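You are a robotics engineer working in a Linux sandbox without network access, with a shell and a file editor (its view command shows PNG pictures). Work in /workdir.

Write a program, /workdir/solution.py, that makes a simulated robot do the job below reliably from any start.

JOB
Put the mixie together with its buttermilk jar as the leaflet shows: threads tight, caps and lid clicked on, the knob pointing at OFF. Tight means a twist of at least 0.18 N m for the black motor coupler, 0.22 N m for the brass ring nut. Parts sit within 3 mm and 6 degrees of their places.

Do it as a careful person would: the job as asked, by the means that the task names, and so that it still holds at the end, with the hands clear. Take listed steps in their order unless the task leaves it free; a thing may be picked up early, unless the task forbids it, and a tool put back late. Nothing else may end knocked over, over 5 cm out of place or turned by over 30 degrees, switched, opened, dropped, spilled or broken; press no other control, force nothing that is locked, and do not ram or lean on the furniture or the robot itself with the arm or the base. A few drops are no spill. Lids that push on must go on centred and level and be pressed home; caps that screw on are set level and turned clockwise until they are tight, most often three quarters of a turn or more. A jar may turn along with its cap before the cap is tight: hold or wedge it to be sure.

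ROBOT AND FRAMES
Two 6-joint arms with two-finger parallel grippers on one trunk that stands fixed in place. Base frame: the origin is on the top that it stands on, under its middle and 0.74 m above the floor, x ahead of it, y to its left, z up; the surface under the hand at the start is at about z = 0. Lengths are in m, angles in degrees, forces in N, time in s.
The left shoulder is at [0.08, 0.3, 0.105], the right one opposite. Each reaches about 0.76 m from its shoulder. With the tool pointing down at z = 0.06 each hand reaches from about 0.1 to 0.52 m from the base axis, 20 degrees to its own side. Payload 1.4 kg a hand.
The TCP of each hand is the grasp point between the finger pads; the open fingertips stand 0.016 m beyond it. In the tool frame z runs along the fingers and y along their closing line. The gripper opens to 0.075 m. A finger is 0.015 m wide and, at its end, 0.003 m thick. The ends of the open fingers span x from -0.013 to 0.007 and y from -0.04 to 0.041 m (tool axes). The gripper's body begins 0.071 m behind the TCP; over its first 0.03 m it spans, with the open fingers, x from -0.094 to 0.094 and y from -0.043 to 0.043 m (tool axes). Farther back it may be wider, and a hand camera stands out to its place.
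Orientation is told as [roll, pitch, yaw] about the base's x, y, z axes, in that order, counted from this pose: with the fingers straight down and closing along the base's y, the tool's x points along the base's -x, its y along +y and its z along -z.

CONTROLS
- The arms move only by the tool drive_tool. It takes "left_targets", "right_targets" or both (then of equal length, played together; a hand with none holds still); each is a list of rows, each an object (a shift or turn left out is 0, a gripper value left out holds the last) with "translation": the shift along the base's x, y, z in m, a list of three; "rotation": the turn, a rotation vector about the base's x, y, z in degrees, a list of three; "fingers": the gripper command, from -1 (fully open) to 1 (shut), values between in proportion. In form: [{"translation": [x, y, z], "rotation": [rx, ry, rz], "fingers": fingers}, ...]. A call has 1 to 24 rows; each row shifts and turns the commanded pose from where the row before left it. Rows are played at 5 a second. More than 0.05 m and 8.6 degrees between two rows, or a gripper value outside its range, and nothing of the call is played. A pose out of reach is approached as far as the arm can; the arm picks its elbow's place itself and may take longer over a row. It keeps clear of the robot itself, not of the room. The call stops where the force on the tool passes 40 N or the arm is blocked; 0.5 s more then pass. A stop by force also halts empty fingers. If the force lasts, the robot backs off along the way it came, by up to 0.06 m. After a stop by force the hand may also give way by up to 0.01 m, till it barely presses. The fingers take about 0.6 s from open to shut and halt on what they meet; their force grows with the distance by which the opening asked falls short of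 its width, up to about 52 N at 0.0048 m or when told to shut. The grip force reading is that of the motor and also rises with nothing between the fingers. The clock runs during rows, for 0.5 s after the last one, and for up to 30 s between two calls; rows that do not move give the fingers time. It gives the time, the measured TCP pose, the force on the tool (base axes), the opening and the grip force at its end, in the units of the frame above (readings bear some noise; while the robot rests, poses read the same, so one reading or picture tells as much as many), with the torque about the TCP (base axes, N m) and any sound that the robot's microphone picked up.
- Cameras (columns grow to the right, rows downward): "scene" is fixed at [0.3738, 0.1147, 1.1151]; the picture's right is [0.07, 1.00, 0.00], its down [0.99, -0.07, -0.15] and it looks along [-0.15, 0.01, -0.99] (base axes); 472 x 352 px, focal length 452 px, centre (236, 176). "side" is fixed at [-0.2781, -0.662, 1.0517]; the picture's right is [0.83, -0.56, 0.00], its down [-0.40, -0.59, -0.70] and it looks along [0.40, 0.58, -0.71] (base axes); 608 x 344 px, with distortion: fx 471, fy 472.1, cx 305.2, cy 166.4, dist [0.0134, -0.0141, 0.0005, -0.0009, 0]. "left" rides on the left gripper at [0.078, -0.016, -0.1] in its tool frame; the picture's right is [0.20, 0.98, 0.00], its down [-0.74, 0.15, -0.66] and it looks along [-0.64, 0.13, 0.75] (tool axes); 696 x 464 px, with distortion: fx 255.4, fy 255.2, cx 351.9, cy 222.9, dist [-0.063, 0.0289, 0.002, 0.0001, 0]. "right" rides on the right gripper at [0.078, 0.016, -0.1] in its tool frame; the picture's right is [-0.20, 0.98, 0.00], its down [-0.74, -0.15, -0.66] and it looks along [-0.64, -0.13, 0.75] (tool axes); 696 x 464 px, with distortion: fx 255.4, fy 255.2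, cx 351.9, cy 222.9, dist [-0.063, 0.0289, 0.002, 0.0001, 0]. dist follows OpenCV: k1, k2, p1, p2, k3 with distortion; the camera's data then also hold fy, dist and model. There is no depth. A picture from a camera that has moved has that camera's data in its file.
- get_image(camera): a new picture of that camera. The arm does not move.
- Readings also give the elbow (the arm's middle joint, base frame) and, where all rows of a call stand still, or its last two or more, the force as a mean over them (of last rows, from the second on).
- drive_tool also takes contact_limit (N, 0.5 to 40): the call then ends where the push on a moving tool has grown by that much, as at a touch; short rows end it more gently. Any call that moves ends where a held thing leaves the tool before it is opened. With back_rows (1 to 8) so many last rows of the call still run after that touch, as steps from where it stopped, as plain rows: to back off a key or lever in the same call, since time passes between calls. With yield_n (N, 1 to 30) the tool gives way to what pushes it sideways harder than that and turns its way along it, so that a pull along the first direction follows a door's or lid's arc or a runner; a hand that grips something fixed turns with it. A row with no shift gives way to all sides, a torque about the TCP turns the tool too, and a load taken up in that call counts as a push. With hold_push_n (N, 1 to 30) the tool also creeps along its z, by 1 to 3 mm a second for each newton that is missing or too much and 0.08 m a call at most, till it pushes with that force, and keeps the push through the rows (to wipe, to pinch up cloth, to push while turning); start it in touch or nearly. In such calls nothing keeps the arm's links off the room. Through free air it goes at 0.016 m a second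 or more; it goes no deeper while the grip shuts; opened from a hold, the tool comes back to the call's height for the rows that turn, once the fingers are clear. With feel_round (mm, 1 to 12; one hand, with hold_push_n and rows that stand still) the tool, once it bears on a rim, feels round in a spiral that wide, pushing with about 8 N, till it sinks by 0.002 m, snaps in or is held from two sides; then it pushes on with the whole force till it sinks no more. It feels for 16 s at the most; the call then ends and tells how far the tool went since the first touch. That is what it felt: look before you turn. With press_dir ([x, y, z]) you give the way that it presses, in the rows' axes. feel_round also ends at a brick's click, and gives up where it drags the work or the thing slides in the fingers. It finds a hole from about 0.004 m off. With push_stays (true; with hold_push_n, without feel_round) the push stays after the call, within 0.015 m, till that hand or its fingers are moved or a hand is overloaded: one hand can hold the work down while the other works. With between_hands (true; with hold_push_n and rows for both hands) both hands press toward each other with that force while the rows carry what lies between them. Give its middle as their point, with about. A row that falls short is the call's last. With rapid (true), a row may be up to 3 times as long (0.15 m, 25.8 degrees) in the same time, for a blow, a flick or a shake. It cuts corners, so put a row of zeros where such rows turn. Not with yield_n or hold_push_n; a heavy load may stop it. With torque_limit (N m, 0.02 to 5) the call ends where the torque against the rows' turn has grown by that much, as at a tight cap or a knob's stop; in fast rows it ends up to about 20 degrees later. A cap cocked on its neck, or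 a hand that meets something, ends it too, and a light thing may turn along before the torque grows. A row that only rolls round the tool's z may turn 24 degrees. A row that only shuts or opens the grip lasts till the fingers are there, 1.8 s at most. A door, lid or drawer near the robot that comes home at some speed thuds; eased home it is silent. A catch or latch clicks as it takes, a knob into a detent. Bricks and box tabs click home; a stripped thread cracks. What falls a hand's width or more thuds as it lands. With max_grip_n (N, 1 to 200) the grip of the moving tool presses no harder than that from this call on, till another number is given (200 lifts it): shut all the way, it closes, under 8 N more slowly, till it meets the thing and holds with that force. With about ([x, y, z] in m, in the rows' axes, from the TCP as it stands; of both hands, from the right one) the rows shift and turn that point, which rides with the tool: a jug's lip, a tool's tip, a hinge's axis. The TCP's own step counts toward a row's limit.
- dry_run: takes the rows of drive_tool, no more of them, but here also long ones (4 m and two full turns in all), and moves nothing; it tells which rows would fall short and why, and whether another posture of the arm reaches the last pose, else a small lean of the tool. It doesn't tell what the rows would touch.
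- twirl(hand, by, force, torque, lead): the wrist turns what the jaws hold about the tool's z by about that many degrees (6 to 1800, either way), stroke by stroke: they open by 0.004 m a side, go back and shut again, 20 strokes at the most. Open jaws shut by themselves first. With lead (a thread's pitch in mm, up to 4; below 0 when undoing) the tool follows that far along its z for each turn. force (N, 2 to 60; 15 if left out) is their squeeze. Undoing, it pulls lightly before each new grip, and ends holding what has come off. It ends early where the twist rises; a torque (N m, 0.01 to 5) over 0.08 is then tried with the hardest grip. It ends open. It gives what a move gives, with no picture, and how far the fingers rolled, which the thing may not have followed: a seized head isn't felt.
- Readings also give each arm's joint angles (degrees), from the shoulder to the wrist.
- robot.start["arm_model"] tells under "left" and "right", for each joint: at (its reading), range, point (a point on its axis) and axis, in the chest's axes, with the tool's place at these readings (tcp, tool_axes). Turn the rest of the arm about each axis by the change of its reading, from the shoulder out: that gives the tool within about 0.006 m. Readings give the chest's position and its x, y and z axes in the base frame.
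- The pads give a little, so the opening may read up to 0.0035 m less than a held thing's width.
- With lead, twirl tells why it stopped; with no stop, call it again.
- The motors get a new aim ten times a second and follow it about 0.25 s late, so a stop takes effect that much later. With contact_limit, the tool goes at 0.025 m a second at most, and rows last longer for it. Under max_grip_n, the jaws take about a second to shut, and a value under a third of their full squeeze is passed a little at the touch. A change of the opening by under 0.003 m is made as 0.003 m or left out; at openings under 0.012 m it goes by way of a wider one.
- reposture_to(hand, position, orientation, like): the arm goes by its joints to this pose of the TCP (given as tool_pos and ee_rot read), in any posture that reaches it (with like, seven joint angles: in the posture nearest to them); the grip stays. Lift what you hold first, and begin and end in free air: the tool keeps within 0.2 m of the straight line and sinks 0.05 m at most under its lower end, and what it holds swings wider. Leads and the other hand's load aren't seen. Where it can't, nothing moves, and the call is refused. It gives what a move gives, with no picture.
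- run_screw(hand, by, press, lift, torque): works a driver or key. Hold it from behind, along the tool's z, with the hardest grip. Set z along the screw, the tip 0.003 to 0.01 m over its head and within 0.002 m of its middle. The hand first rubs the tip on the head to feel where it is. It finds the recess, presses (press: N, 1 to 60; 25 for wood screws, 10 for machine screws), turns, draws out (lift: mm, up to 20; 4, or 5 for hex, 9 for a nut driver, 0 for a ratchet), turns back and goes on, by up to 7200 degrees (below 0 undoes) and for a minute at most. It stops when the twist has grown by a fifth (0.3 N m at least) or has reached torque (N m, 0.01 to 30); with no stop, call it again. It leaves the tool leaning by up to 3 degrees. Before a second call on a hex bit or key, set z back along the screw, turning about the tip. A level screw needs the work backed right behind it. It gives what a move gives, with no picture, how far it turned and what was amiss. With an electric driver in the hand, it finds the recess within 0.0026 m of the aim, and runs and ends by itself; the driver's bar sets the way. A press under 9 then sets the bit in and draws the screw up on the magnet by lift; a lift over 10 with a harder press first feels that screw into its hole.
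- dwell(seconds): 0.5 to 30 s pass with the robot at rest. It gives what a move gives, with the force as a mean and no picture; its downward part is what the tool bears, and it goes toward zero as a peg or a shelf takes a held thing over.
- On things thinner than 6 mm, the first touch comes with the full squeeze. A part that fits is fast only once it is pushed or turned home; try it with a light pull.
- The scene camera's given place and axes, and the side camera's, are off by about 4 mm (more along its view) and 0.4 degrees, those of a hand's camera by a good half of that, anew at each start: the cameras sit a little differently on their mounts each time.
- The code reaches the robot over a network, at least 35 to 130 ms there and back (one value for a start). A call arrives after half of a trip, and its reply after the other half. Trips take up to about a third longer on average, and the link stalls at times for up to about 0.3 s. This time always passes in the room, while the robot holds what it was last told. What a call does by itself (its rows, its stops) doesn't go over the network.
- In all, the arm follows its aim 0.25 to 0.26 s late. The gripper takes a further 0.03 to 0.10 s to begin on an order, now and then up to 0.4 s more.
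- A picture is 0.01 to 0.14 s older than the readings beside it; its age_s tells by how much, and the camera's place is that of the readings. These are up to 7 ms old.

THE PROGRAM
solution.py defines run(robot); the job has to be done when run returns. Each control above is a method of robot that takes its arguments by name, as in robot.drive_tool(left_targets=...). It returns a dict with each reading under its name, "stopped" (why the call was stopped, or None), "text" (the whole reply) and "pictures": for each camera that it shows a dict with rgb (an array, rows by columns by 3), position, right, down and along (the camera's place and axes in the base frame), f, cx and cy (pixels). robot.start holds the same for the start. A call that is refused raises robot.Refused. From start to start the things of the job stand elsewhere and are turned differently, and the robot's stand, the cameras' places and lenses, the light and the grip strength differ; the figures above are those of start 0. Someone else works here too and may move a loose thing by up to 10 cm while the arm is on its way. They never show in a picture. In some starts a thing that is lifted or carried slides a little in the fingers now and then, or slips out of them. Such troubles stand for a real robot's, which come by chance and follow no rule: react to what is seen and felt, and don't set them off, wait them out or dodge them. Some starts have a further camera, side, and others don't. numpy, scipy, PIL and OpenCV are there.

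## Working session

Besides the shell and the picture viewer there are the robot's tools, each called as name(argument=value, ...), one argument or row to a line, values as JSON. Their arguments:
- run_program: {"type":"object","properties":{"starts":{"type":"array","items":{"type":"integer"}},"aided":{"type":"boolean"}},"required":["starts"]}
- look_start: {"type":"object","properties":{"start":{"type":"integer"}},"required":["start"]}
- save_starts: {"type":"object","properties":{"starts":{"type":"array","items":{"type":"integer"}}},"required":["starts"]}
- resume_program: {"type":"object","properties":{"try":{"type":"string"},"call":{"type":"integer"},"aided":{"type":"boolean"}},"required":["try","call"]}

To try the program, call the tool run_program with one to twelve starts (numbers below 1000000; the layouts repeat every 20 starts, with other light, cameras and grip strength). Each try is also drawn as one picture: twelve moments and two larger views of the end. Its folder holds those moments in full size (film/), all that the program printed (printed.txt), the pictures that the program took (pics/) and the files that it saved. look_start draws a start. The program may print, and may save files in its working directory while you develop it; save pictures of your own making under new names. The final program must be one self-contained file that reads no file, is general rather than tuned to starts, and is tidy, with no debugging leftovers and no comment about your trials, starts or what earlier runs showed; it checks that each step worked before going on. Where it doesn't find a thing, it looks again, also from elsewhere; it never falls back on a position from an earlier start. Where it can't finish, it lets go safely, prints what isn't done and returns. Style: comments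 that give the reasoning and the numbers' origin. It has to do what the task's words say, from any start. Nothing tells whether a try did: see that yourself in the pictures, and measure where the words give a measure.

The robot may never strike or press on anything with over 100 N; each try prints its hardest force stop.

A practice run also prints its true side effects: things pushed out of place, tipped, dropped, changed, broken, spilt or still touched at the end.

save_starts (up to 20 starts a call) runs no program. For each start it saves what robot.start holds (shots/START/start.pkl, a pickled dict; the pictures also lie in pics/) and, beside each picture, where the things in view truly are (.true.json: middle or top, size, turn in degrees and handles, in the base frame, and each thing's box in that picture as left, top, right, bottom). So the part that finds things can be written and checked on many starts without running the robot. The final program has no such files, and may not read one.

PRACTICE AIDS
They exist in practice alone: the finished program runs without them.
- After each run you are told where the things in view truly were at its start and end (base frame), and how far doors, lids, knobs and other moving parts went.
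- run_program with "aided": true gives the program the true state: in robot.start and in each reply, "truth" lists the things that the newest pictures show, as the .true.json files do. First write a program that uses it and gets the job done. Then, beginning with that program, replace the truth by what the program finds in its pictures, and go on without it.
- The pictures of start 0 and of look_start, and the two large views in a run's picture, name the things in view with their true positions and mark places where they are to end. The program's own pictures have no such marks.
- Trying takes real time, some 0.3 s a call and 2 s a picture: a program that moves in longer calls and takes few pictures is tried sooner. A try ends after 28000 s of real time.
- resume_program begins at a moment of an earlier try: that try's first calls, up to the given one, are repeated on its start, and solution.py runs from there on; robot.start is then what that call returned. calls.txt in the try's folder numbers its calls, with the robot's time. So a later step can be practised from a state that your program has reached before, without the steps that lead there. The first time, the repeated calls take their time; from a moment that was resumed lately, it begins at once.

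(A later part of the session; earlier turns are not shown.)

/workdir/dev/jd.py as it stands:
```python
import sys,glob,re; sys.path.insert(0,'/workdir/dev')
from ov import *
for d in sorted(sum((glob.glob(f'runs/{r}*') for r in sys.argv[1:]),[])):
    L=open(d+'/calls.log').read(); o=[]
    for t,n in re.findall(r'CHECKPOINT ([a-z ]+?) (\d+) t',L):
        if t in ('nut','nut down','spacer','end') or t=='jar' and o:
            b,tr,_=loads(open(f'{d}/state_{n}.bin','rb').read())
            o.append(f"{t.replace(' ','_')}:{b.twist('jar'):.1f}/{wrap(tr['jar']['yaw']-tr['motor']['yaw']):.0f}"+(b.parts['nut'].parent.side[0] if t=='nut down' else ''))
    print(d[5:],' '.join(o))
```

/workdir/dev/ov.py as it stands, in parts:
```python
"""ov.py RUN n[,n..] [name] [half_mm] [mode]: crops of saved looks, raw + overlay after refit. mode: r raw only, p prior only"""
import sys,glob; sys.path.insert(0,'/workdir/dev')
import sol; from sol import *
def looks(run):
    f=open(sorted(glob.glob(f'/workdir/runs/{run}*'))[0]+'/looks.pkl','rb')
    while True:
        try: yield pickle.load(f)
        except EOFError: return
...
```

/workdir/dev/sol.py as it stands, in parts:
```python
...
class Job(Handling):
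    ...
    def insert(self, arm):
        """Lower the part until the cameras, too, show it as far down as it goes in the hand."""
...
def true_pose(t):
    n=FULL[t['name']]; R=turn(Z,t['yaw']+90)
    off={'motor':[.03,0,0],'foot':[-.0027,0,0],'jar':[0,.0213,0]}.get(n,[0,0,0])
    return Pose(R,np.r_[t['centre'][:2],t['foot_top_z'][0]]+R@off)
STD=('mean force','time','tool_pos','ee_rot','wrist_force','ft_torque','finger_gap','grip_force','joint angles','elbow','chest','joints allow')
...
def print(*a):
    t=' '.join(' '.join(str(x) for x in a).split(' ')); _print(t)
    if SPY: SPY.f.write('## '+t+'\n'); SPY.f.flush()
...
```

run_program(
  starts=[212,213,214,215,216,217,218,219,220,221,222,223],
  aided=true,
)

```text
start 212: the program ran to its end; ended at 1413 s after 793 calls; force stops 0; side effects: none; picture: runs/037_start212/film.png
truly, at the start (base frame, m): mixie motor middle [0.313, 0.104, 0.059], turned -85.0 degrees; grey drip shield middle [0.234, -0.061, 0.008], turned -91.0 degrees; jar spindle middle [0.23, -0.221, 0.042], turned -91.0 degrees; black jar foot middle [0.23, 0.463, 0.037], turned -86.0 degrees; red seal middle [0.224, 0.288, 0.015], turned -86.0 degrees; steel mixie jar middle [0.399, 0.443, 0.038], turned -86.0 degrees; orange spacer middle [0.314, 0.294, 0.016], turned -86.0 degrees; wavy whipper middle [0.322, -0.158, 0.01], turned -91.0 degrees; black motor coupler middle [0.232, -0.141, 0.014], turned -91.0 degrees; brass ring nut middle [0.324, -0.068, 0.01], turned -91.0 degrees; blue spindle cap middle [0.32, -0.248, 0.013], turned -91.0 degrees; white jar lid middle [0.433, -0.111, 0.018], turned -91.0 degrees; red lid stopper middle [0.435, -0.261, 0.015], turned -91.0 degrees; speed knob middle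 [0.408, 0.3, 0.013], turned -86.0 degrees; teal tray middle [0.327, 0.395, 0.011], turned -86.0 degrees; dark green tray middle [0.347, -0.169, 0.007], turned -91.0 degrees
truly, at the end (base frame, m): mixie motor middle [0.313, 0.104, 0.059], turned -85.0 degrees; grey drip shield middle [0.343, 0.107, 0.104], turned -59.0 degrees; black jar foot middle [0.342, 0.105, 0.133], turned 155.0 degrees; red seal middle [0.342, 0.108, 0.145], turned -146.0 degrees; steel mixie jar middle [0.344, 0.086, 0.182], turned -85.0 degrees; orange spacer middle [0.343, 0.108, 0.169], turned -118.0 degrees; black motor coupler middle [0.343, 0.107, 0.117], turned -56.0 degrees; brass ring nut middle [0.343, 0.107, 0.157], turned -80.0 degrees; blue spindle cap middle [0.342, 0.107, 0.194], turned -60.0 degrees; white jar lid middle [0.342, 0.107, 0.224], turned -93.0 degrees; red lid stopper middle [0.342, 0.107, 0.24], turned -10.0 degrees; speed knob middle [0.231, 0.097, 0.051], turned -84.0 degrees; dishcloth middle [0.156, -0.497, 0.019], its own corners [[0.114, -0.474, 0.001], [0.111, -0.553, 0.007], [0.253, -0.544, 0.002], [0.3, -0.422, 0.001]], 27% lying open; teal tray middle [0.327, 0.395, 0.011], turned -86.0 degrees; dark green tray middle [0.347, -0.169, 0.007], turned -91.0 degrees
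DONE
real 2525 cpu 214

start 213: the program ran to its end; ended at 1541 s after 862 calls; force stops 0; side effects: none; picture: runs/037_start213/film.png
truly, at the start (base frame, m): mixie motor middle [0.327, 0.094, 0.059], turned -87.0 degrees; grey drip shield middle [0.236, -0.07, 0.008], turned -97.0 degrees; jar spindle middle [0.215, -0.229, 0.042], turned -97.0 degrees; black jar foot middle [0.237, 0.482, 0.037], turned -86.0 degrees; red seal middle [0.233, 0.307, 0.015], turned -86.0 degrees; steel mixie jar middle [0.406, 0.464, 0.038], turned -86.0 degrees; orange spacer middle [0.323, 0.314, 0.016], turned -86.0 degrees; wavy whipper middle [0.313, -0.176, 0.01], turned -97.0 degrees; black motor coupler middle [0.226, -0.149, 0.014], turned -97.0 degrees; brass ring nut middle [0.325, -0.087, 0.01], turned -97.0 degrees; blue spindle cap middle [0.301, -0.265, 0.013], turned -97.0 degrees; white jar lid middle [0.428, -0.141, 0.018], turned -97.0 degrees; red lid stopper middle [0.414, -0.29, 0.015], turned -97.0 degrees; speed knob middle [0.417, 0.321, 0.013], turned -86.0 degrees; dark green tray middle [0.336, -0.189, 0.007], turned -97.0 degrees; teal tray middle [0.335, 0.415, 0.011], turned -86.0 degrees
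truly, at the end (base frame, m): mixie motor middle [0.327, 0.094, 0.059], turned -87.0 degrees; grey drip shield middle [0.357, 0.096, 0.104], turned -67.0 degrees; black jar foot middle [0.356, 0.093, 0.133], turned 152.0 degrees; red seal middle [0.358, 0.094, 0.145], turned -152.0 degrees; steel mixie jar middle [0.358, 0.075, 0.182], turned -87.0 degrees; orange spacer middle [0.357, 0.095, 0.169], turned -121.0 degrees; black motor coupler middle [0.357, 0.096, 0.117], turned -66.0 degrees; brass ring nut middle [0.357, 0.095, 0.157], turned -84.0 degrees; blue spindle cap middle [0.357, 0.095, 0.194], turned -53.0 degrees; white jar lid middle [0.357, 0.096, 0.224], turned -97.0 degrees; red lid stopper middle [0.357, 0.096, 0.24], turned -22.0 degrees; speed knob middle [0.244, 0.091, 0.051], turned -87.0 degrees; dishcloth middle [0.156, -0.497, 0.019], its own corners [[0.114, -0.474, 0.001], [0.111, -0.553, 0.007], [0.253, -0.544, 0.002], [0.3, -0.422, 0.001]], 27% lying open; teal tray middle [0.335, 0.415, 0.011], turned -86.0 degrees; dark green tray middle [0.336, -0.189, 0.007], turned -97.0 degrees
DONE
real 2751 cpu 227

start 214: the program ran to its end; ended at 1478 s after 792 calls; force stops 0; side effects: none; picture: runs/037_start214/film.png
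truly, at the start (base frame, m): mixie motor middle [0.316, 0.101, 0.059], turned -89.0 degrees; grey drip shield middle [0.233, -0.058, 0.008], turned -95.0 degrees; jar spindle middle [0.218, -0.217, 0.042], turned -95.0 degrees; black jar foot middle [0.226, 0.466, 0.037], turned -83.0 degrees; red seal middle [0.231, 0.291, 0.015], turned -83.0 degrees; steel mixie jar middle [0.396, 0.457, 0.038], turned -83.0 degrees; orange spacer middle [0.32, 0.302, 0.016], turned -83.0 degrees; wavy whipper middle [0.314, -0.161, 0.01], turned -95.0 degrees; black motor coupler middle [0.226, -0.138, 0.014], turned -95.0 degrees; brass ring nut middle [0.322, -0.071, 0.01], turned -95.0 degrees; blue spindle cap middle [0.306, -0.25, 0.013], turned -95.0 degrees; white jar lid middle [0.428, -0.12, 0.018], turned -95.0 degrees; red lid stopper middle [0.42, -0.27, 0.015], turned -95.0 degrees; speed knob middle [0.415, 0.314, 0.013], turned -83.0 degrees; teal tray middle [0.327, 0.404, 0.011], turned -83.0 degrees; dark green tray middle [0.338, -0.173, 0.007], turned -95.0 degrees
truly, at the end (base frame, m): mixie motor middle [0.316, 0.101, 0.059], turned -89.0 degrees; grey drip shield middle [0.345, 0.101, 0.104], turned -66.0 degrees; jar spindle middle [0.346, 0.102, 0.157], turned -58.0 degrees; black jar foot middle [0.345, 0.099, 0.133], turned 150.0 degrees; red seal middle [0.346, 0.102, 0.145], turned -144.0 degrees; steel mixie jar middle [0.346, 0.08, 0.182], turned -89.0 degrees; orange spacer middle [0.347, 0.102, 0.169], turned -112.0 degrees; wavy whipper middle [0.347, 0.102, 0.179], turned -60.0 degrees; black motor coupler middle [0.346, 0.102, 0.117], turned -45.0 degrees; brass ring nut middle [0.347, 0.101, 0.157], turned -84.0 degrees; white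 jar lid middle [0.346, 0.101, 0.224], turned -97.0 degrees; red lid stopper middle [0.346, 0.101, 0.24], turned -12.0 degrees; speed knob middle [0.233, 0.1, 0.051], turned -88.0 degrees; dishcloth middle [0.156, -0.497, 0.019], its own corners [[0.114, -0.474, 0.001], [0.111, -0.553, 0.007], [0.253, -0.544, 0.002], [0.3, -0.422, 0.001]], 27% lying open; teal tray middle [0.327, 0.404, 0.011], turned -83.0 degrees; dark green tray middle [0.338, -0.173, 0.007], turned -95.0 degrees
DONE
real 2670 cpu 220

start 215: the program ran to its end; ended at 1534 s after 866 calls; force stops 0; side effects: none; picture: runs/037_start215/film.png
truly, at the start (base frame, m): mixie motor middle [0.296, 0.122, 0.059], turned -86.0 degrees; grey drip shield middle [0.235, -0.058, 0.008], turned -89.0 degrees; jar spindle middle [0.239, -0.218, 0.042], turned -89.0 degrees; black jar foot middle [0.253, 0.478, 0.037], turned -89.0 degrees; red seal middle [0.238, 0.302, 0.015], turned -89.0 degrees; steel mixie jar middle [0.421, 0.449, 0.038], turned -89.0 degrees; orange spacer middle [0.328, 0.304, 0.016], turned -89.0 degrees; wavy whipper middle [0.327, -0.151, 0.01], turned -89.0 degrees; black motor coupler middle [0.237, -0.138, 0.014], turned -89.0 degrees; brass ring nut middle [0.325, -0.061, 0.01], turned -89.0 degrees; blue spindle cap middle [0.329, -0.241, 0.013], turned -89.0 degrees; white jar lid middle [0.436, -0.098, 0.018], turned -89.0 degrees; red lid stopper middle [0.444, -0.248, 0.015], turned -89.0 degrees; speed knob middle [0.423, 0.305, 0.013], turned -89.0 degrees; teal tray middle [0.347, 0.404, 0.011], turned -89.0 degrees; dark green tray middle [0.352, -0.16, 0.007], turned -89.0 degrees
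truly, at the end (base frame, m): mixie motor middle [0.296, 0.122, 0.059], turned -86.0 degrees; grey drip shield middle [0.326, 0.124, 0.104], turned -56.0 degrees; jar spindle middle [0.327, 0.123, 0.157], turned -55.0 degrees; black jar foot middle [0.326, 0.121, 0.133], turned 154.0 degrees; red seal middle [0.327, 0.123, 0.145], turned -137.0 degrees; steel mixie jar middle [0.328, 0.101, 0.182], turned -85.0 degrees; orange spacer middle [0.327, 0.123, 0.169], turned -123.0 degrees; wavy whipper middle [0.327, 0.123, 0.179], turned -61.0 degrees; black motor coupler middle [0.326, 0.124, 0.117], turned -51.0 degrees; brass ring nut middle [0.327, 0.123, 0.157], turned -77.0 degrees; white jar lid middle [0.326, 0.122, 0.224], turned -90.0 degrees; red lid stopper middle [0.326, 0.122, 0.24], turned -20.0 degrees; speed knob middle [0.213, 0.115, 0.051], turned -86.0 degrees; dishcloth middle [0.156, -0.497, 0.019], its own corners [[0.114, -0.474, 0.001], [0.111, -0.553, 0.007], [0.253, -0.544, 0.002], [0.3, -0.422, 0.001]], 27% lying open; teal tray middle [0.347, 0.404, 0.011], turned -89.0 degrees; dark green tray middle [0.352, -0.16, 0.007], turned -89.0 degrees
DONE
real 2639 cpu 218

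start 216: the program ran to its end; ended at 1473 s after 834 calls; force stops 0; side effects: none; picture: runs/037_start216/film.png
truly, at the start (base frame, m): mixie motor middle [0.313, 0.103, 0.059], turned -83.0 degrees; grey drip shield middle [0.227, -0.067, 0.008], turned -91.0 degrees; jar spindle middle [0.223, -0.227, 0.042], turned -91.0 degrees; black jar foot middle [0.217, 0.48, 0.037], turned -82.0 degrees; red seal middle [0.224, 0.304, 0.015], turned -82.0 degrees; steel mixie jar middle [0.387, 0.473, 0.038], turned -82.0 degrees; orange spacer middle [0.313, 0.317, 0.016], turned -82.0 degrees; wavy whipper middle [0.315, -0.164, 0.01], turned -91.0 degrees; black motor coupler middle [0.225, -0.147, 0.014], turned -91.0 degrees; brass ring nut middle [0.317, -0.074, 0.01], turned -91.0 degrees; blue spindle cap middle [0.313, -0.254, 0.013], turned -91.0 degrees; white jar lid middle [0.426, -0.117, 0.018], turned -91.0 degrees; red lid stopper middle [0.427, -0.267, 0.015], turned -91.0 degrees; speed knob middle [0.407, 0.33, 0.013], turned -82.0 degrees; dark green tray middle [0.34, -0.174, 0.007], turned -91.0 degrees; teal tray middle [0.319, 0.419, 0.011], turned -82.0 degrees
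truly, at the end (base frame, m): mixie motor middle [0.313, 0.103, 0.059], turned -83.0 degrees; grey drip shield middle [0.342, 0.107, 0.104], turned -58.0 degrees; black jar foot middle [0.342, 0.104, 0.133], turned 156.0 degrees; red seal middle [0.343, 0.107, 0.145], turned -148.0 degrees; steel mixie jar middle [0.345, 0.085, 0.182], turned -84.0 degrees; wavy whipper middle [0.343, 0.107, 0.179], turned -59.0 degrees; black motor coupler middle [0.343, 0.107, 0.117], turned -55.0 degrees; brass ring nut middle [0.343, 0.107, 0.157], turned -79.0 degrees; blue spindle cap middle [0.343, 0.107, 0.194], turned -59.0 degrees; white jar lid middle [0.343, 0.106, 0.224], turned -77.0 degrees; red lid stopper middle [0.343, 0.106, 0.24], turned -11.0 degrees; speed knob middle [0.23, 0.093, 0.051], turned -83.0 degrees; dishcloth middle [0.156, -0.497, 0.019], its own corners [[0.114, -0.474, 0.001], [0.111, -0.553, 0.007], [0.253, -0.544, 0.002], [0.3, -0.422, 0.001]], 27% lying open; teal tray middle [0.319, 0.419, 0.011], turned -82.0 degrees; dark green tray middle [0.34, -0.174, 0.007], turned -91.0 degrees
DONE
real 2650 cpu 212

start 217: the program ran to its end; ended at 1671 s after 952 calls; force stops 0; side effects: none; picture: runs/037_start217/film.png
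truly, at the start (base frame, m): mixie motor middle [0.305, 0.104, 0.059], turned -92.0 degrees; grey drip shield middle [0.229, -0.068, 0.008], turned -91.0 degrees; jar spindle middle [0.228, -0.228, 0.042], turned -91.0 degrees; black jar foot middle [0.242, 0.468, 0.037], turned -93.0 degrees; red seal middle [0.216, 0.294, 0.015], turned -93.0 degrees; steel mixie jar middle [0.408, 0.429, 0.038], turned -93.0 degrees; orange spacer middle [0.306, 0.29, 0.016], turned -93.0 degrees; wavy whipper middle [0.318, -0.164, 0.01], turned -91.0 degrees; black motor coupler middle [0.228, -0.148, 0.014], turned -91.0 degrees; brass ring nut middle [0.319, -0.074, 0.01], turned -91.0 degrees; blue spindle cap middle [0.317, -0.254, 0.013], turned -91.0 degrees; white jar lid middle [0.429, -0.115, 0.018], turned -91.0 degrees; red lid stopper middle [0.432, -0.265, 0.015], turned -91.0 degrees; speed knob middle [0.401, 0.285, 0.013], turned -93.0 degrees; teal tray middle [0.331, 0.389, 0.011], turned -93.0 degrees; dark green tray middle [0.343, -0.174, 0.007], turned -91.0 degrees
truly, at the end (base frame, m): mixie motor middle [0.305, 0.104, 0.059], turned -92.0 degrees; grey drip shield middle [0.335, 0.104, 0.104], turned -60.0 degrees; jar spindle middle [0.335, 0.103, 0.157], turned -62.0 degrees; black jar foot middle [0.334, 0.101, 0.133], turned 148.0 degrees; red seal middle [0.335, 0.104, 0.145], turned -158.0 degrees; steel mixie jar middle [0.335, 0.083, 0.182], turned -90.0 degrees; orange spacer middle [0.335, 0.103, 0.169], turned -124.0 degrees; wavy whipper middle [0.335, 0.103, 0.179], turned -60.0 degrees; black motor coupler middle [0.335, 0.104, 0.117], turned -58.0 degrees; brass ring nut middle [0.335, 0.103, 0.157], turned -93.0 degrees;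 blue spindle cap middle [0.335, 0.103, 0.194], turned -62.0 degrees; white jar lid middle [0.335, 0.104, 0.224], turned -78.0 degrees; red lid stopper middle [0.335, 0.104, 0.24], turned -11.0 degrees; speed knob middle [0.222, 0.107, 0.051], turned -91.0 degrees; dishcloth middle [0.156, -0.497, 0.019], its own corners [[0.114, -0.474, 0.001], [0.111, -0.553, 0.007], [0.253, -0.544, 0.002], [0.3, -0.422, 0.001]], 27% lying open; teal tray middle [0.331, 0.389, 0.011], turned -93.0 degrees
nut: the jar has left its place
DONE
real 3020 cpu 246

start 218: the program ran to its end; ended at 1453 s after 809 calls; force stops 0; side effects: none; picture: runs/037_start218/film.png
truly, at the start (base frame, m): mixie motor middle [0.291, 0.092, 0.059], turned -88.0 degrees; grey drip shield middle [0.242, -0.065, 0.008], turned -90.0 degrees; jar spindle middle [0.242, -0.225, 0.042], turned -90.0 degrees; black jar foot middle [0.254, 0.496, 0.037], turned -95.0 degrees; red seal middle [0.22, 0.323, 0.015], turned -95.0 degrees; steel mixie jar middle [0.418, 0.449, 0.038], turned -95.0 degrees; orange spacer middle [0.309, 0.314, 0.016], turned -95.0 degrees; wavy whipper middle [0.332, -0.16, 0.01], turned -90.0 degrees; black motor coupler middle [0.242, -0.145, 0.014], turned -90.0 degrees; brass ring nut middle [0.332, -0.07, 0.01], turned -90.0 degrees; blue spindle cap middle [0.332, -0.25, 0.013], turned -90.0 degrees; white jar lid middle [0.442, -0.11, 0.018], turned -90.0 degrees; red lid stopper middle [0.447, -0.26, 0.015], turned -90.0 degrees; speed knob middle [0.404, 0.305, 0.013], turned -95.0 degrees; teal tray middle [0.339, 0.412, 0.011], turned -95.0 degrees; dark green tray middle [0.357, -0.17, 0.007], turned -90.0 degrees
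truly, at the end (base frame, m): mixie motor middle [0.291, 0.092, 0.059], turned -88.0 degrees; grey drip shield middle [0.322, 0.094, 0.104], turned -62.0 degrees; jar spindle middle [0.322, 0.093, 0.157], turned -57.0 degrees; black jar foot middle [0.32, 0.09, 0.133], turned 152.0 degrees; red seal middle [0.321, 0.093, 0.145], turned -174.0 degrees; steel mixie jar middle [0.322, 0.07, 0.182], turned -88.0 degrees; orange spacer middle [0.322, 0.093, 0.169], turned -139.0 degrees; wavy whipper middle [0.322, 0.093, 0.179], turned -67.0 degrees; black motor coupler middle [0.322, 0.094, 0.117], turned -47.0 degrees; brass ring nut middle [0.321, 0.093, 0.157], turned -97.0 degrees; blue spindle cap middle [0.322, 0.093, 0.194], turned -64.0 degrees; white jar lid middle [0.321, 0.091, 0.224], turned -96.0 degrees; red lid stopper middle [0.321, 0.091, 0.24], turned -39.0 degrees; speed knob middle [0.209, 0.089, 0.051], turned -88.0 degrees; dishcloth middle [0.156, -0.497, 0.019], its own corners [[0.114, -0.474, 0.001], [0.111, -0.553, 0.007], [0.253, -0.544, 0.002], [0.3, -0.422, 0.001]], 27% lying open; teal tray middle [0.339, 0.412, 0.011], turned -95.0 degrees
DONE
real 2598 cpu 204

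start 219: the program ran to its end; ended at 1553 s after 849 calls; force stops 0; side effects: none; picture: runs/037_start219/film.png
truly, at the start (base frame, m): mixie motor middle [0.333, 0.108, 0.059], turned -80.0 degrees; grey drip shield middle [0.242, -0.065, 0.008], turned -90.0 degrees; jar spindle middle [0.242, -0.225, 0.042], turned -90.0 degrees; black jar foot middle [0.243, 0.494, 0.037], turned -94.0 degrees; red seal middle [0.212, 0.321, 0.015], turned -94.0 degrees; steel mixie jar middle [0.407, 0.451, 0.038], turned -94.0 degrees; orange spacer middle [0.302, 0.314, 0.016], turned -94.0 degrees; wavy whipper middle [0.332, -0.16, 0.01], turned -90.0 degrees; black motor coupler middle [0.242, -0.145, 0.014], turned -90.0 degrees; brass ring nut middle [0.332, -0.07, 0.01], turned -90.0 degrees; blue spindle cap middle [0.332, -0.25, 0.013], turned -90.0 degrees; white jar lid middle [0.442, -0.11, 0.018], turned -90.0 degrees; red lid stopper middle [0.447, -0.26, 0.015], turned -90.0 degrees; speed knob middle [0.397, 0.307, 0.013], turned -94.0 degrees; teal tray middle [0.329, 0.412, 0.011], turned -94.0 degrees; dark green tray middle [0.357, -0.17, 0.007], turned -90.0 degrees
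truly, at the end (base frame, m): mixie motor middle [0.333, 0.108, 0.059], turned -80.0 degrees; grey drip shield middle [0.362, 0.113, 0.104], turned -57.0 degrees; jar spindle middle [0.363, 0.113, 0.157], turned -51.0 degrees; black jar foot middle [0.362, 0.11, 0.133], turned 159.0 degrees; red seal middle [0.363, 0.113, 0.145], turned -167.0 degrees; steel mixie jar middle [0.366, 0.092, 0.182], turned -82.0 degrees; orange spacer middle [0.364, 0.113, 0.169], turned -131.0 degrees; wavy whipper middle [0.364, 0.113, 0.179], turned -56.0 degrees; black motor coupler middle [0.363, 0.113, 0.117], turned -37.0 degrees; brass ring nut middle [0.363, 0.113, 0.157], turned -78.0 degrees; blue spindle cap middle [0.364, 0.113, 0.194], turned -57.0 degrees; white jar lid middle [0.363, 0.113, 0.224], turned -76.0 degrees; red lid stopper middle [0.363, 0.113, 0.24], turned -9.0 degrees; speed knob middle [0.251, 0.095, 0.051], turned -80.0 degrees; dishcloth middle [0.156, -0.497, 0.019], its own corners [[0.114, -0.474, 0.001], [0.111, -0.553, 0.007], [0.253, -0.544, 0.002], [0.3, -0.422, 0.001]], 27% lying open; teal tray middle [0.329, 0.412, 0.011], turned -94.0 degrees
jar: something is in the left hand's way
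DONE
real 2768 cpu 231

start 220: the program ran to its end; ended at 1423 s after 792 calls; force stops 0; side effects: none; picture: runs/037_start220/film.png
truly, at the start (base frame, m): mixie motor middle [0.332, 0.091, 0.059], turned -88.0 degrees; grey drip shield middle [0.242, -0.065, 0.008], turned -90.0 degrees; jar spindle middle [0.242, -0.225, 0.042], turned -90.0 degrees; black jar foot middle [0.242, 0.464, 0.037], turned -90.0 degrees; red seal middle [0.224, 0.29, 0.015], turned -90.0 degrees; steel mixie jar middle [0.41, 0.432, 0.038], turned -90.0 degrees; orange spacer middle [0.314, 0.289, 0.016], turned -90.0 degrees; wavy whipper middle [0.332, -0.16, 0.01], turned -90.0 degrees; black motor coupler middle [0.242, -0.145, 0.014], turned -90.0 degrees; brass ring nut middle [0.332, -0.07, 0.01], turned -90.0 degrees; blue spindle cap middle [0.332, -0.25, 0.013], turned -90.0 degrees; white jar lid middle [0.442, -0.11, 0.018], turned -90.0 degrees; red lid stopper middle [0.447, -0.26, 0.015], turned -90.0 degrees; speed knob middle [0.409, 0.289, 0.013], turned -90.0 degrees; teal tray middle [0.334, 0.389, 0.011], turned -90.0 degrees; dark green tray middle [0.357, -0.17, 0.007], turned -90.0 degrees
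truly, at the end (base frame, m): mixie motor middle [0.332, 0.091, 0.059], turned -88.0 degrees; grey drip shield middle [0.362, 0.093, 0.104], turned -60.0 degrees; black jar foot middle [0.36, 0.09, 0.133], turned 152.0 degrees; red seal middle [0.36, 0.092, 0.145], turned -152.0 degrees; steel mixie jar middle [0.363, 0.071, 0.182], turned -84.0 degrees; orange spacer middle [0.361, 0.093, 0.169], turned -120.0 degrees; wavy whipper middle [0.361, 0.093, 0.179], turned -62.0 degrees; black motor coupler middle [0.362, 0.092, 0.117], turned -59.0 degrees; brass ring nut middle [0.361, 0.092, 0.157], turned -85.0 degrees; blue spindle cap middle [0.361, 0.093, 0.194], turned -62.0 degrees; white jar lid middle [0.361, 0.092, 0.224], turned -92.0 degrees; red lid stopper middle [0.361, 0.092, 0.24], turned -14.0 degrees; speed knob middle [0.249, 0.088, 0.051], turned -88.0 degrees; dishcloth middle [0.156, -0.497, 0.019], its own corners [[0.114, -0.474, 0.001], [0.111, -0.553, 0.007], [0.253, -0.544, 0.002], [0.3, -0.422, 0.001]], 27% lying open; teal tray middle [0.334, 0.389, 0.011], turned -90.0 degrees; dark green tray middle [0.357, -0.17, 0.007], turned -90.0 degrees
DONE
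real 2496 cpu 216

start 221: the program ran to its end; ended at 1763 s after 965 calls; force stops 0; side effects: none; picture: runs/037_start221/film.png
truly, at the start (base frame, m): mixie motor middle [0.301, 0.121, 0.059], turned -87.0 degrees; grey drip shield middle [0.226, -0.063, 0.008], turned -91.0 degrees; jar spindle middle [0.224, -0.223, 0.042], turned -91.0 degrees; black jar foot middle [0.257, 0.502, 0.037], turned -95.0 degrees; red seal middle [0.224, 0.33, 0.015], turned -95.0 degrees; steel mixie jar middle [0.421, 0.455, 0.038], turned -95.0 degrees; orange spacer middle [0.313, 0.321, 0.016], turned -95.0 degrees; wavy whipper middle [0.315, -0.159, 0.01], turned -91.0 degrees; black motor coupler middle [0.225, -0.143, 0.014], turned -91.0 degrees; brass ring nut middle [0.316, -0.069, 0.01], turned -91.0 degrees; blue spindle cap middle [0.314, -0.249, 0.013], turned -91.0 degrees; white jar lid middle [0.426, -0.111, 0.018], turned -91.0 degrees; red lid stopper middle [0.428, -0.261, 0.015], turned -91.0 degrees; speed knob middle [0.408, 0.312, 0.013], turned -95.0 degrees; teal tray middle [0.342, 0.419, 0.011], turned -95.0 degrees; dark green tray middle [0.34, -0.17, 0.007], turned -91.0 degrees
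truly, at the end (base frame, m): mixie motor middle [0.301, 0.121, 0.059], turned -88.0 degrees; grey drip shield middle [0.33, 0.123, 0.104], turned -58.0 degrees; black jar foot middle [0.33, 0.121, 0.133], turned 152.0 degrees; red seal middle [0.33, 0.123, 0.145], turned -170.0 degrees; steel mixie jar middle [0.332, 0.102, 0.182], turned -88.0 degrees; orange spacer middle [0.331, 0.123, 0.169], turned -132.0 degrees; wavy whipper middle [0.331, 0.123, 0.179], turned -55.0 degrees; black motor coupler middle [0.331, 0.123, 0.117], turned -52.0 degrees; brass ring nut middle [0.331, 0.123, 0.157], turned -79.0 degrees; blue spindle cap middle [0.331, 0.123, 0.194], turned -59.0 degrees; white jar lid middle [0.332, 0.123, 0.224], turned -75.0 degrees; red lid stopper middle [0.332, 0.123, 0.24], turned -6.0 degrees; speed knob middle [0.218, 0.118, 0.051], turned -87.0 degrees; dishcloth middle [0.156, -0.497, 0.019], its own corners [[0.114, -0.474, 0.001], [0.111, -0.553, 0.007], [0.253, -0.544, 0.002], [0.3, -0.422, 0.001]], 27% lying open; teal tray middle [0.342, 0.419, 0.011], turned -95.0 degrees; dark green tray middle [0.34, -0.17, 0.007], turned -91.0 degrees
nut: the jar has left its place
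DONE
real 3216 cpu 239

start 222: the program ran to its end; ended at 1571 s after 896 calls; force stops 0; side effects: none; picture: runs/037_start222/film.png
truly, at the start (base frame, m): mixie motor middle [0.311, 0.114, 0.059], turned -99.0 degrees; grey drip shield middle [0.238, -0.062, 0.008], turned -91.0 degrees; jar spindle middle [0.235, -0.222, 0.042], turned -91.0 degrees; black jar foot middle [0.232, 0.497, 0.037], turned -87.0 degrees; red seal middle [0.225, 0.321, 0.015], turned -87.0 degrees; steel mixie jar middle [0.401, 0.476, 0.038], turned -87.0 degrees; orange spacer middle [0.315, 0.326, 0.016], turned -87.0 degrees; wavy whipper middle [0.326, -0.158, 0.01], turned -91.0 degrees; black motor coupler middle [0.237, -0.142, 0.014], turned -91.0 degrees; brass ring nut middle [0.328, -0.069, 0.01], turned -91.0 degrees; blue spindle cap middle [0.325, -0.248, 0.013], turned -91.0 degrees; white jar lid middle [0.437, -0.111, 0.018], turned -91.0 degrees; red lid stopper middle [0.439, -0.261, 0.015], turned -91.0 degrees; speed knob middle [0.41, 0.332, 0.013], turned -87.0 degrees; dark green tray middle [0.351, -0.169, 0.007], turned -91.0 degrees; teal tray middle [0.329, 0.427, 0.011], turned -87.0 degrees
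truly, at the end (base frame, m): mixie motor middle [0.311, 0.114, 0.059], turned -99.0 degrees; grey drip shield middle [0.341, 0.11, 0.104], turned -59.0 degrees; black jar foot middle [0.339, 0.107, 0.133], turned 140.0 degrees; red seal middle [0.34, 0.109, 0.145], turned -160.0 degrees; steel mixie jar middle [0.337, 0.087, 0.182], turned -96.0 degrees; orange spacer middle [0.34, 0.109, 0.169], turned -124.0 degrees; black motor coupler middle [0.341, 0.109, 0.117], turned -55.0 degrees; brass ring nut middle [0.34, 0.109, 0.157], turned -84.0 degrees; blue spindle cap middle [0.34, 0.109, 0.194], turned -61.0 degrees; white jar lid middle [0.339, 0.108, 0.224], turned -93.0 degrees; red lid stopper middle [0.339, 0.108, 0.24], turned -15.0 degrees; speed knob middle [0.229, 0.127, 0.051], turned -99.0 degrees; dishcloth middle [0.156, -0.497, 0.019], its own corners [[0.114, -0.474, 0.001], [0.111, -0.553, 0.007], [0.253, -0.544, 0.002], [0.3, -0.422, 0.001]], 27% lying open; teal tray middle [0.329, 0.427, 0.011], turned -87.0 degrees; dark green tray middle [0.351, -0.169, 0.007], turned -91.0 degrees
DONE
real 2853 cpu 224

start 223: the program ran to its end; ended at 1469 s after 846 calls; force stops 0; side effects: none; picture: runs/037_start223/film.png
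truly, at the start (base frame, m): mixie motor middle [0.305, 0.099, 0.059], turned -90.0 degrees; grey drip shield middle [0.238, -0.063, 0.008], turned -93.0 degrees; jar spindle middle [0.23, -0.222, 0.042], turned -93.0 degrees; black jar foot middle [0.233, 0.467, 0.037], turned -91.0 degrees; red seal middle [0.213, 0.292, 0.015], turned -91.0 degrees; steel mixie jar middle [0.4, 0.433, 0.038], turned -91.0 degrees; orange spacer middle [0.303, 0.291, 0.016], turned -91.0 degrees; wavy whipper middle [0.323, -0.162, 0.01], turned -93.0 degrees; black motor coupler middle [0.234, -0.142, 0.014], turned -93.0 degrees; brass ring nut middle [0.327, -0.072, 0.01], turned -93.0 degrees; blue spindle cap middle [0.318, -0.252, 0.013], turned -93.0 degrees; white jar lid middle [0.435, -0.118, 0.018], turned -93.0 degrees; red lid stopper middle [0.433, -0.268, 0.015], turned -93.0 degrees; speed knob middle [0.398, 0.289, 0.013], turned -91.0 degrees; teal tray middle [0.324, 0.39, 0.011], turned -91.0 degrees; dark green tray middle [0.347, -0.173, 0.007], turned -93.0 degrees
truly, at the end (base frame, m): mixie motor middle [0.305, 0.099, 0.059], turned -90.0 degrees; grey drip shield middle [0.335, 0.099, 0.104], turned -64.0 degrees; jar spindle middle [0.335, 0.099, 0.157], turned -57.0 degrees; black jar foot middle [0.334, 0.096, 0.133], turned 151.0 degrees; red seal middle [0.335, 0.099, 0.145], turned -168.0 degrees; steel mixie jar middle [0.335, 0.076, 0.182], turned -89.0 degrees; orange spacer middle [0.335, 0.099, 0.169], turned -124.0 degrees; wavy whipper middle [0.335, 0.099, 0.179], turned -59.0 degrees; black motor coupler middle [0.335, 0.099, 0.117], turned -44.0 degrees; brass ring nut middle [0.335, 0.099, 0.157], turned -96.0 degrees; white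 jar lid middle [0.335, 0.097, 0.224], turned -97.0 degrees; red lid stopper middle [0.335, 0.097, 0.24], turned -17.0 degrees; speed knob middle [0.222, 0.098, 0.051], turned -90.0 degrees; dishcloth middle [0.156, -0.497, 0.019], its own corners [[0.114, -0.474, 0.001], [0.111, -0.553, 0.007], [0.253, -0.544, 0.002], [0.3, -0.422, 0.001]], 27% lying open; teal tray middle [0.324, 0.39, 0.011], turned -91.0 degrees; dark green tray middle [0.347, -0.173, 0.007], turned -93.0 degrees
DONE
real 2590 cpu 225
```

```bash
cd /workdir; python3 dev/jd.py 037; dev/at 037_start219 "^## jar" 22 3 200
```

```text
037_start212 nut:2.2/2 nut_down:1.6/2l spacer:-1.2/-1 end:-0.8/0
037_start213 nut:1.5/1 nut_down:1.4/1l spacer:-0.6/-1 end:-0.0/0
037_start214 nut:2.4/2 nut_down:1.6/1l spacer:-0.3/0 end:0.1/0
037_start215 nut:3.0/3 nut_down:2.3/3l spacer:-1.1/-1 end:-0.0/1
037_start216 nut:1.8/1 nut_down:1.2/1l spacer:-1.6/-2 end:-0.9/-1
037_start217 nut:5.0/6 nut_down:5.0/6l jar:6.5/7 nut:2.6/3 nut_down:2.7/3l spacer:0.3/1 end:1.2/2
037_start218 nut:1.6/1 nut_down:1.2/1l spacer:-1.8/-2 end:-1.2/0
037_start219 nut:2.1/1 nut_down:1.5/1l spacer:-2.7/-3 end:-1.9/-2
037_start220 nut:4.6/4 nut_down:4.3/4l spacer:2.1/2 end:3.0/4
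037_start221 nut:0.6/1 nut_down:0.5/1l jar:-81.4/-80 nut:-1.1/-1 nut_down:-1.2/-1l spacer:-2.0/-2 end:-1.2/0
037_start222 nut:2.1/2 nut_down:1.7/2l spacer:1.5/2 end:2.1/3
037_start223 nut:1.5/2 nut_down:1.3/2l spacer:-1.8/-1 end:-0.1/1
look 368 moto:0.83 knob:0.96 fing:0.78 | motor [347.3 112 0] tilt[0.2 0.1] yaw 9.6 TRUE [362.5 113.2 0] top 117 tilt 0 yaw 10.0
TURN 0.0 17
369 l n21 [135.6 312.7 30.3] [10.2 -9.8 62.3] [-1.0] -> [322.7 470.7 113.8] [-13.2 22.6 138.3] F[0.3 -0.8 0.0] T[-0.03 0.04 0.02] g74.7/0.0
rest [-2.9 0.1 1.6]
look 370 jar:0.86 knob:0.85 spac:0.88 fing:0.95 | jar [394.3 471.1 3.9] tilt[0.2 0.1] yaw -4.0 TRUE [408.5 472.2 4] top 72 tilt 0 yaw -4.0
TURN 0.0 19
grip jar left -18 17
371 l n24 [97.6 66.3 9.4] [46.8 -11.2 -148.1] [0.49] -> [430 544.1 124] [-5.8 -17.9 -15.4] F[-9.8 -7.8 -6.2] T[0.14 -0.3 0.0] g18.5/0.1
372 l n2 [0 0 0] [0 0 0] -> [430.7 544.2 124.5] [-5.6 -18.1 -15.5] F[-0.1 0.3 -0.7] T[0.08 -0.18 0.01] g18.5/0.0
rest [8.1 7.3 2.6]
look 373 jar:0.82 knob:0.88 fing:0.95 | jar [394.1 471 3.8] tilt[0.3 0.2] yaw -4.3 TRUE [408.5 472.2 4] top 72 tilt 0 yaw -4.0
374 l n4 [-6.4 -4.8 -25.5] [-0.8 1.7 -0.4] -> [414 533.6 94.6] [-9.3 -14.7 -15.0] F[3.3 1.7 1.5] T[-0.04 0.01 0.02] g18.5/0.1
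look 375 jar:0.80 knob:0.90 fing:0.93 | jar [394.2 471 3.8] tilt[0.3 0.2] yaw -4.3 TRUE [408.5 472.2 4] top 72 tilt 0 yaw -4.0
376 l n6 [1.1 0.5 -22] [0.1 -0.2 0] -> [414.6 533.8 90.7] [-8.2 -15.4 -15.2] F[1.8 2.4 8.5] T[-0.05 0.08 0.01] g18.5/0.1
settle [7.9 3.6 -15.1] [0.6 -1 -0.2]
## jar: something is in the left hand's way
377 l n5 [-7.9 -3.5 14.6] [-0.6 1.1 0.2] -> [410.8 531.8 91.9] [-9.2 -14.6 -14.9] F[-3.2 -1.4 -0.1] T[0.03 -0.08 0.03] g18.5/0.0
378 l n5 [-4 -2.1 21.1] [-0.7 1 0] -> [411.7 533 112.5] [-9.0 -14.8 -15.0] F[-1.7 -1.4 -1.5] T[0.06 -0.12 0.01] g18.5/0.2
379 r n5 [-1.1 0.5 0.5] [-0.3 0.1 -0.3] -> [311.9 0.7 168.5] [47.9 23.3 -26.6] F[0.9 0.8 0.3] T[0.01 0.01 -0.02] g75.1/0.0
```

```bash
cd /workdir && cat > /tmp/j2.py <<'EOF'
import sys,glob,re; sys.path.insert(0,'/workdir/dev')
from ov import *
L=open('runs/037_start221/calls.log').read(); cp=[(t,int(n)) for t,n in re.findall(r'CHECKPOINT ([a-z ]+?) (\d+) t',L)]
a=[n for t,n in cp if t=='seal down'][0]; z=[n for t,n in cp if t=='spacer'][0]
print([c for c in cp if a<=c[1]<=z])
o=[];last=None
for e in looks('037_start221'):
    if a<=e['n']<=z:
        t=e['truth']; s=f"seal{t['seal']['foot_top_z']}t{t['seal']['tilt']} jar{t['jar']['foot_top_z'][0]}t{t['jar']['tilt']} y{t['jar']['yaw']:.0f} nut{t['nut']['foot_top_z'][0]} y{t['nut']['yaw']:.0f}".replace('0.','').replace(', ','-')
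        if s!=last and t['jar']['foot_top_z'][0]<.155 and t['nut']['foot_top_z'][0]<.16: o.append(f"{e['n']}:{s}")
        last=s
print('\n'.join(o))
EOF
python3 /tmp/j2.py
```

```text
[('seal down', 360), ('jar', 364), ('jar over', 423), ('jar down', 429), ('nut', 433), ('nut over', 466), ('nut down', 471), ('jar', 563), ('jar over', 603), ('jar down', 607), ('nut', 611), ('nut over', 622), ('nut down', 626), ('spacer', 657)]
360:seal[143-148]t0 jar004t0 y-95 nut004 y-91
385:seal[143-148]t0 jar034t1 y-95 nut004 y-91
429:seal[143-148]t0 jar148t0 y-86 nut004 y-91
447:seal[143-148]t0 jar148t0 y-86 nut027 y-91
471:seal[143-148]t0 jar148t0 y-86 nut158 y-69
478:seal[143-148]t0 jar148t0 y-87 nut158 y-124
484:seal[143-148]t0 jar148t0 y-88 nut157 y125
490:seal[143-148]t0 jar148t0 y-88 nut156 y15
496:seal[143-148]t0 jar148t0 y-88 nut156 y-97
502:seal[143-148]t0 jar148t0 y-88 nut155 y152
508:seal[143-148]t0 jar148t0 y-88 nut155 y44
514:seal[143-148]t0 jar148t0 y-89 nut154 y-68
521:seal[143-148]t0 jar148t0 y-89 nut153 y-180
527:seal[143-148]t0 jar148t0 y-89 nut153 y73
533:seal[143-148]t0 jar148t0 y-89 nut152 y-39
542:seal[143-148]t0 jar148t0 y-171 nut152 y-79
555:seal[143-148]t0 jar148t0 y-168 nut153 y33
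566:seal[143-148]t0 jar148t0 y-168 nut153 y143
580:seal[143-148]t0 jar148t0 y-131 nut153 y143
593:seal[143-148]t0 jar148t0 y-95 nut153 y143
607:seal[143-148]t0 jar147t1 y-89 nut153 y143
611:seal[143-148]t0 jar148t0 y-89 nut153 y143
631:seal[143-148]t0 jar148t0 y-89 nut153 y87
637:seal[143-148]t0 jar148t0 y-91 nut152 y-23
647:seal[143-148]t0 jar148t0 y-90 nut152 y-81
```

```bash
cd /workdir && dev/at 037_start221 "^534 " 0 14 210; dev/at 037_start221 "^638 " 0 26 210 | grep -v "^look\|settle"
```

```text
534 l n4 [0 0 0] [0 0 0] {'max_grip_n': 25} [1.0] -> [328.7 113.3 178.4] [-2.9 -18.8 23.0] F[1.0 0.5 1.3] T[0.01 0.02 0.02] g43.4/21.1
535 l n14 [-0.1 8.3 -6.9] [5 1.1 -111.7] {'torque_limit': 0.25} -> [330.4 113.9 177.1] [2.3 -19.9 -65.2] F[2.0 0.2 0.2] T[-0.02 0.01 -0.04] g42.1/23.4 stopped in row 12 (left hand): the torque grew by the amoun
stroke 25 [-0.2 0.1 -0.4] True
536 l n1 [-1.7 6.7 -4] [2.1 1.1 -1.8] {'max_grip_n': 48} -> [330.8 116 176.7] [2.5 -19.5 -66.9] F[-2.0 -0.1 -0.1] T[-0.04 -0.19 0.17] g41.6/49.9
tighten [-0.4 -1.9 1.7] 0.3
537 l n1 [0.1 0.1 -0] [0.1 -0 -2] {'max_grip_n': 48} -> [330.4 115.5 176.9] [2.6 -19.3 -67.3] F[0.8 -2.5 1.7] T[-0.03 -0.13 0.46] g41.6/50.3
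tighten [-0.3 -1.3 4.6] 2.0
538 l n3 [2.7 -3.8 3.4] [-1.5 -1 1.9] [-0.3] -> [331.2 115.2 176.6] [2.5 -19.3 -67.2] F[-1.2 0.7 -1.1] T[-0.05 -0.04 0.04] g48.6/0.1
539 l n14 [-2.7 -3.6 0.8] [-5 2 88.3] -> [328 114.1 176.6] [-3.2 -18.7 22.4] F[-0.9 1.4 -0.4] T[-0.04 0.01 -0.01] g48.6/0.1
settle [0.1 -1.6 1.1] [0.4 -0.2 0.6]
540 l n6 [-0 -1.5 0.9] [0.3 -0.1 0.5] -> [328.4 112.7 180.1] [-3.1 -19.1 22.8] F[-0.9 0.0 0.1] T[0.01 0.02 0.01] g48.6/0.0
settle [-0.5 -0.3 -2.4] [0.1 0.2 0.2]
look 542 jar:0.49 foot:0.77 spac:0.80 lid:0.83 moto:0.67 spin:0.65 fing:0.75 nut:0.79 | nut [320.8 123.1 152.6] tilt[0.5 -0.2] yaw 23.0 rel [0.8 -0.3 152.7] TRUE [331 123 152] top 163 tilt 0 yaw 11.0
638 l n4 [0 0 0] [0 0 0] {'max_grip_n': 25} [1.0] -> [328 112.5 178.8] [-3.0 -19.4 23.2] F[-0.8 -0.6 0.1] T[-0.02 -0.1 -0.01] g42.1/24.7
639 l n15 [0.4 9 -6.6] [5.6 1 -111.7] {'torque_limit': 0.25} -> [328.4 116.5 178.9] [0.8 -20.4 -39.8] F[0.9 -0.2 0.2] T[0.03 -0.09 -0.03] g42.9/25.0 stopped in row 10 (left hand): the torque grew by the amount 
stroke 50 [0.3 -0.9 -0.3] True
640 l n1 [-1.6 3.1 -3.5] [1.4 0.8 -1.4] {'max_grip_n': 48} -> [328.1 116.4 178.5] [1.0 -20.3 -41.3] F[0.3 -0.3 1.7] T[-0.08 0.05 0.12] g42.6/49.5
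tighten [-0.8 0.5 1.2] 0.5
641 l n1 [0 -0.1 -0.2] [0.1 0 -2] {'max_grip_n': 48} -> [328.1 116.1 178.5] [1.1 -20.3 -42.6] F[0.2 0.0 2.0] T[-0.12 0.1 0.21] g42.6/49.4
tighten [-1.2 1 2.1] 1.2
642 l n1 [0.1 0.1 -0.1] [0.1 -0 -1.9] {'max_grip_n': 48} -> [328.1 116.8 178.5] [1.1 -20.2 -43.1] F[1.7 -2.8 3.1] T[0.1 0.06 0.42] g42.6/49.7
tighten [1 0.6 4.2] 2.6
643 l n1 [0.1 0.1 -0] [0.1 -0 -1.9] {'max_grip_n': 48} -> [327.9 116.6 178.4] [1.0 -20.2 -44.1] F[-1.0 -1.4 1.2] T[-0.04 -0.07 0.57] g42.6/49.4
tighten [-0.4 -0.7 5.7] 3.5
644 l n3 [2.3 -2.8 4.7] [-1.3 -0.9 3.5] [-0.3] -> [328.4 117 178.7] [1.1 -20.2 -44.1] F[0.5 0.0 -1.2] T[0.0 0.02 0.01] g48.6/0.0
645 l n11 [-1 -3.8 -0.6] [-4.1 1.4 65.7] -> [328.5 113.3 178.6] [-3.1 -19.5 22.7] F[-1.0 0.5 -0.3] T[0.02 0.01 -0.01] g48.6/0.1
648 l n4 [0 0 0] [0 0 0] {'max_grip_n': 25} [1.0] -> [328.7 113.7 178.6] [-3.1 -19.4 22.8] F[-0.7 0.0 -0.6] T[0.04 -0.02 0.02] g42.1/24.9
TURN 0.0 46
649 l n14 [0.3 8.6 -6.7] [5.5 1.1 -111.4] {'torque_limit': 0.25} -> [329.7 113.5 178.4] [-3.4 -19.4 22.5] F[-1.1 1.3 0.0] T[-0.07 -0.11 -0.05] g42.6/23.6 stopped in row 2 (left hand): the torque grew by the amo
stroke 111 [-0.7 -1.1 -0.5] True
650 l n1 [-4 1.1 -3.7] [1.2 1 -1.6] {'max_grip_n': 48} -> [329.8 113.1 178.4] [-3.3 -19.5 21.3] F[3.2 -0.1 1.2] T[-0.14 0.06 0.06] g42.4/49.8
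tighten [-1.4 0.6 0.6] 0.9
651 l n1 [-0.3 -0 -0.2] [0.1 0.1 -2] {'max_grip_n': 48} -> [329.4 113 178.4] [-3.3 -19.6 19.7] F[1.6 -0.7 3.3] T[-0.01 -0.01 0.13] g42.4/49.7
tighten [-0.1 -0.1 1.3] 1.3
```

```bash
cd /workdir && cat > /tmp/k.py <<'EOF'
import glob,re,collections
C=collections.Counter(); N=collections.Counter(); M=[]
for d in sorted(glob.glob('runs/029*')+glob.glob('runs/030*')+glob.glob('runs/037*')):
    L=open(d+'/calls.log').read()
    for n,nx,K in (('coupler','spindle',C),('nut','spacer',N)):
        s=L[L.index(f'CHECKPOINT {n} down'):L.index(f'CHECKPOINT {nx}')]
        k=''.join('t' if l[3]=='t' else 'S' if 'True' in l else '.' for l in s.split('\n') if l.startswith(('#  stroke','#  tighten')))
        K[re.sub(r'\.+',lambda m:str(len(m[0])),re.sub('t{1,6}','t',k))]+=1
print(C);print(N)
EOF
python3 /tmp/k.py; cat runs/0{29,30,31,37}*/printed.txt | grep -v "^real\|DONE" | sort | uniq -c | sort -rn
```

```text
Counter({'13StSt': 29, '13SttSt': 3, '13StStt': 1, '13StttSt': 1, '13StStttStStt': 1, '13StStStSt': 1})
Counter({'10StSt': 27, '10St2StSt': 3, '1StttttttStttttt11StSt': 1, '14StSt': 1, '11StSt': 1, '10StttSt': 1, '1SttStttSttttttStttttSttttStttt9StSt': 1, '14StStt': 1})
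     12 knob: a pose is out of the left arm's reach
     11 The mixie is put together.
      7 nut: no hand can bring the jar to its place
      6 nut: the jar has left its place
      5 coupler: the coupler was moved
      4 knob: a pose is out of the right arm's reach
      4 jar: the jar is not home
      2 whipper: the whipper was moved
      2 whipper: the whipper slipped out of the fingers
      2 stopper: the stopper was moved
      2 spindle: the spindle is not where it was
      2 The right hand is not put away: a pose is out of the right arm's reach.
      1 spacer: a pose is out of the left arm's reach
      1 seal: the left arm was stopped: stopped in row 5 (left hand): the force on the tool passed its limit at 98 N (the readings are from after the stop); the commanded pose is now the measured one
      1 seal: the left arm was stopped: stopped in row 5 (left hand): the force on the tool passed its limit at 151 N (the readings are from after the stop); the commanded pose is now the measured one
      1 nut: the nut slipped out of the fingers
      1 nut: something is in the right hand's way
      1 lid: the lid was moved
      1 jar: the jar was moved
      1 jar: the jar slipped out of the fingers
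      1 jar: the jar is not where it was
      1 jar: something is in the left hand's way
      1 foot: the foot slipped out of the fingers
      1 cap: the cap does not enter its place
      1 The left hand is not put away: a pose is out of the right arm's reach.
      1 Not done: nut, spacer, whipper, cap, lid, stopper, knob (no hand can bring the jar to its place).
      1 GAVE UP a pose is out of the right arm's reach
      1 GAVE UP a pose is out of the left arm's reach
```

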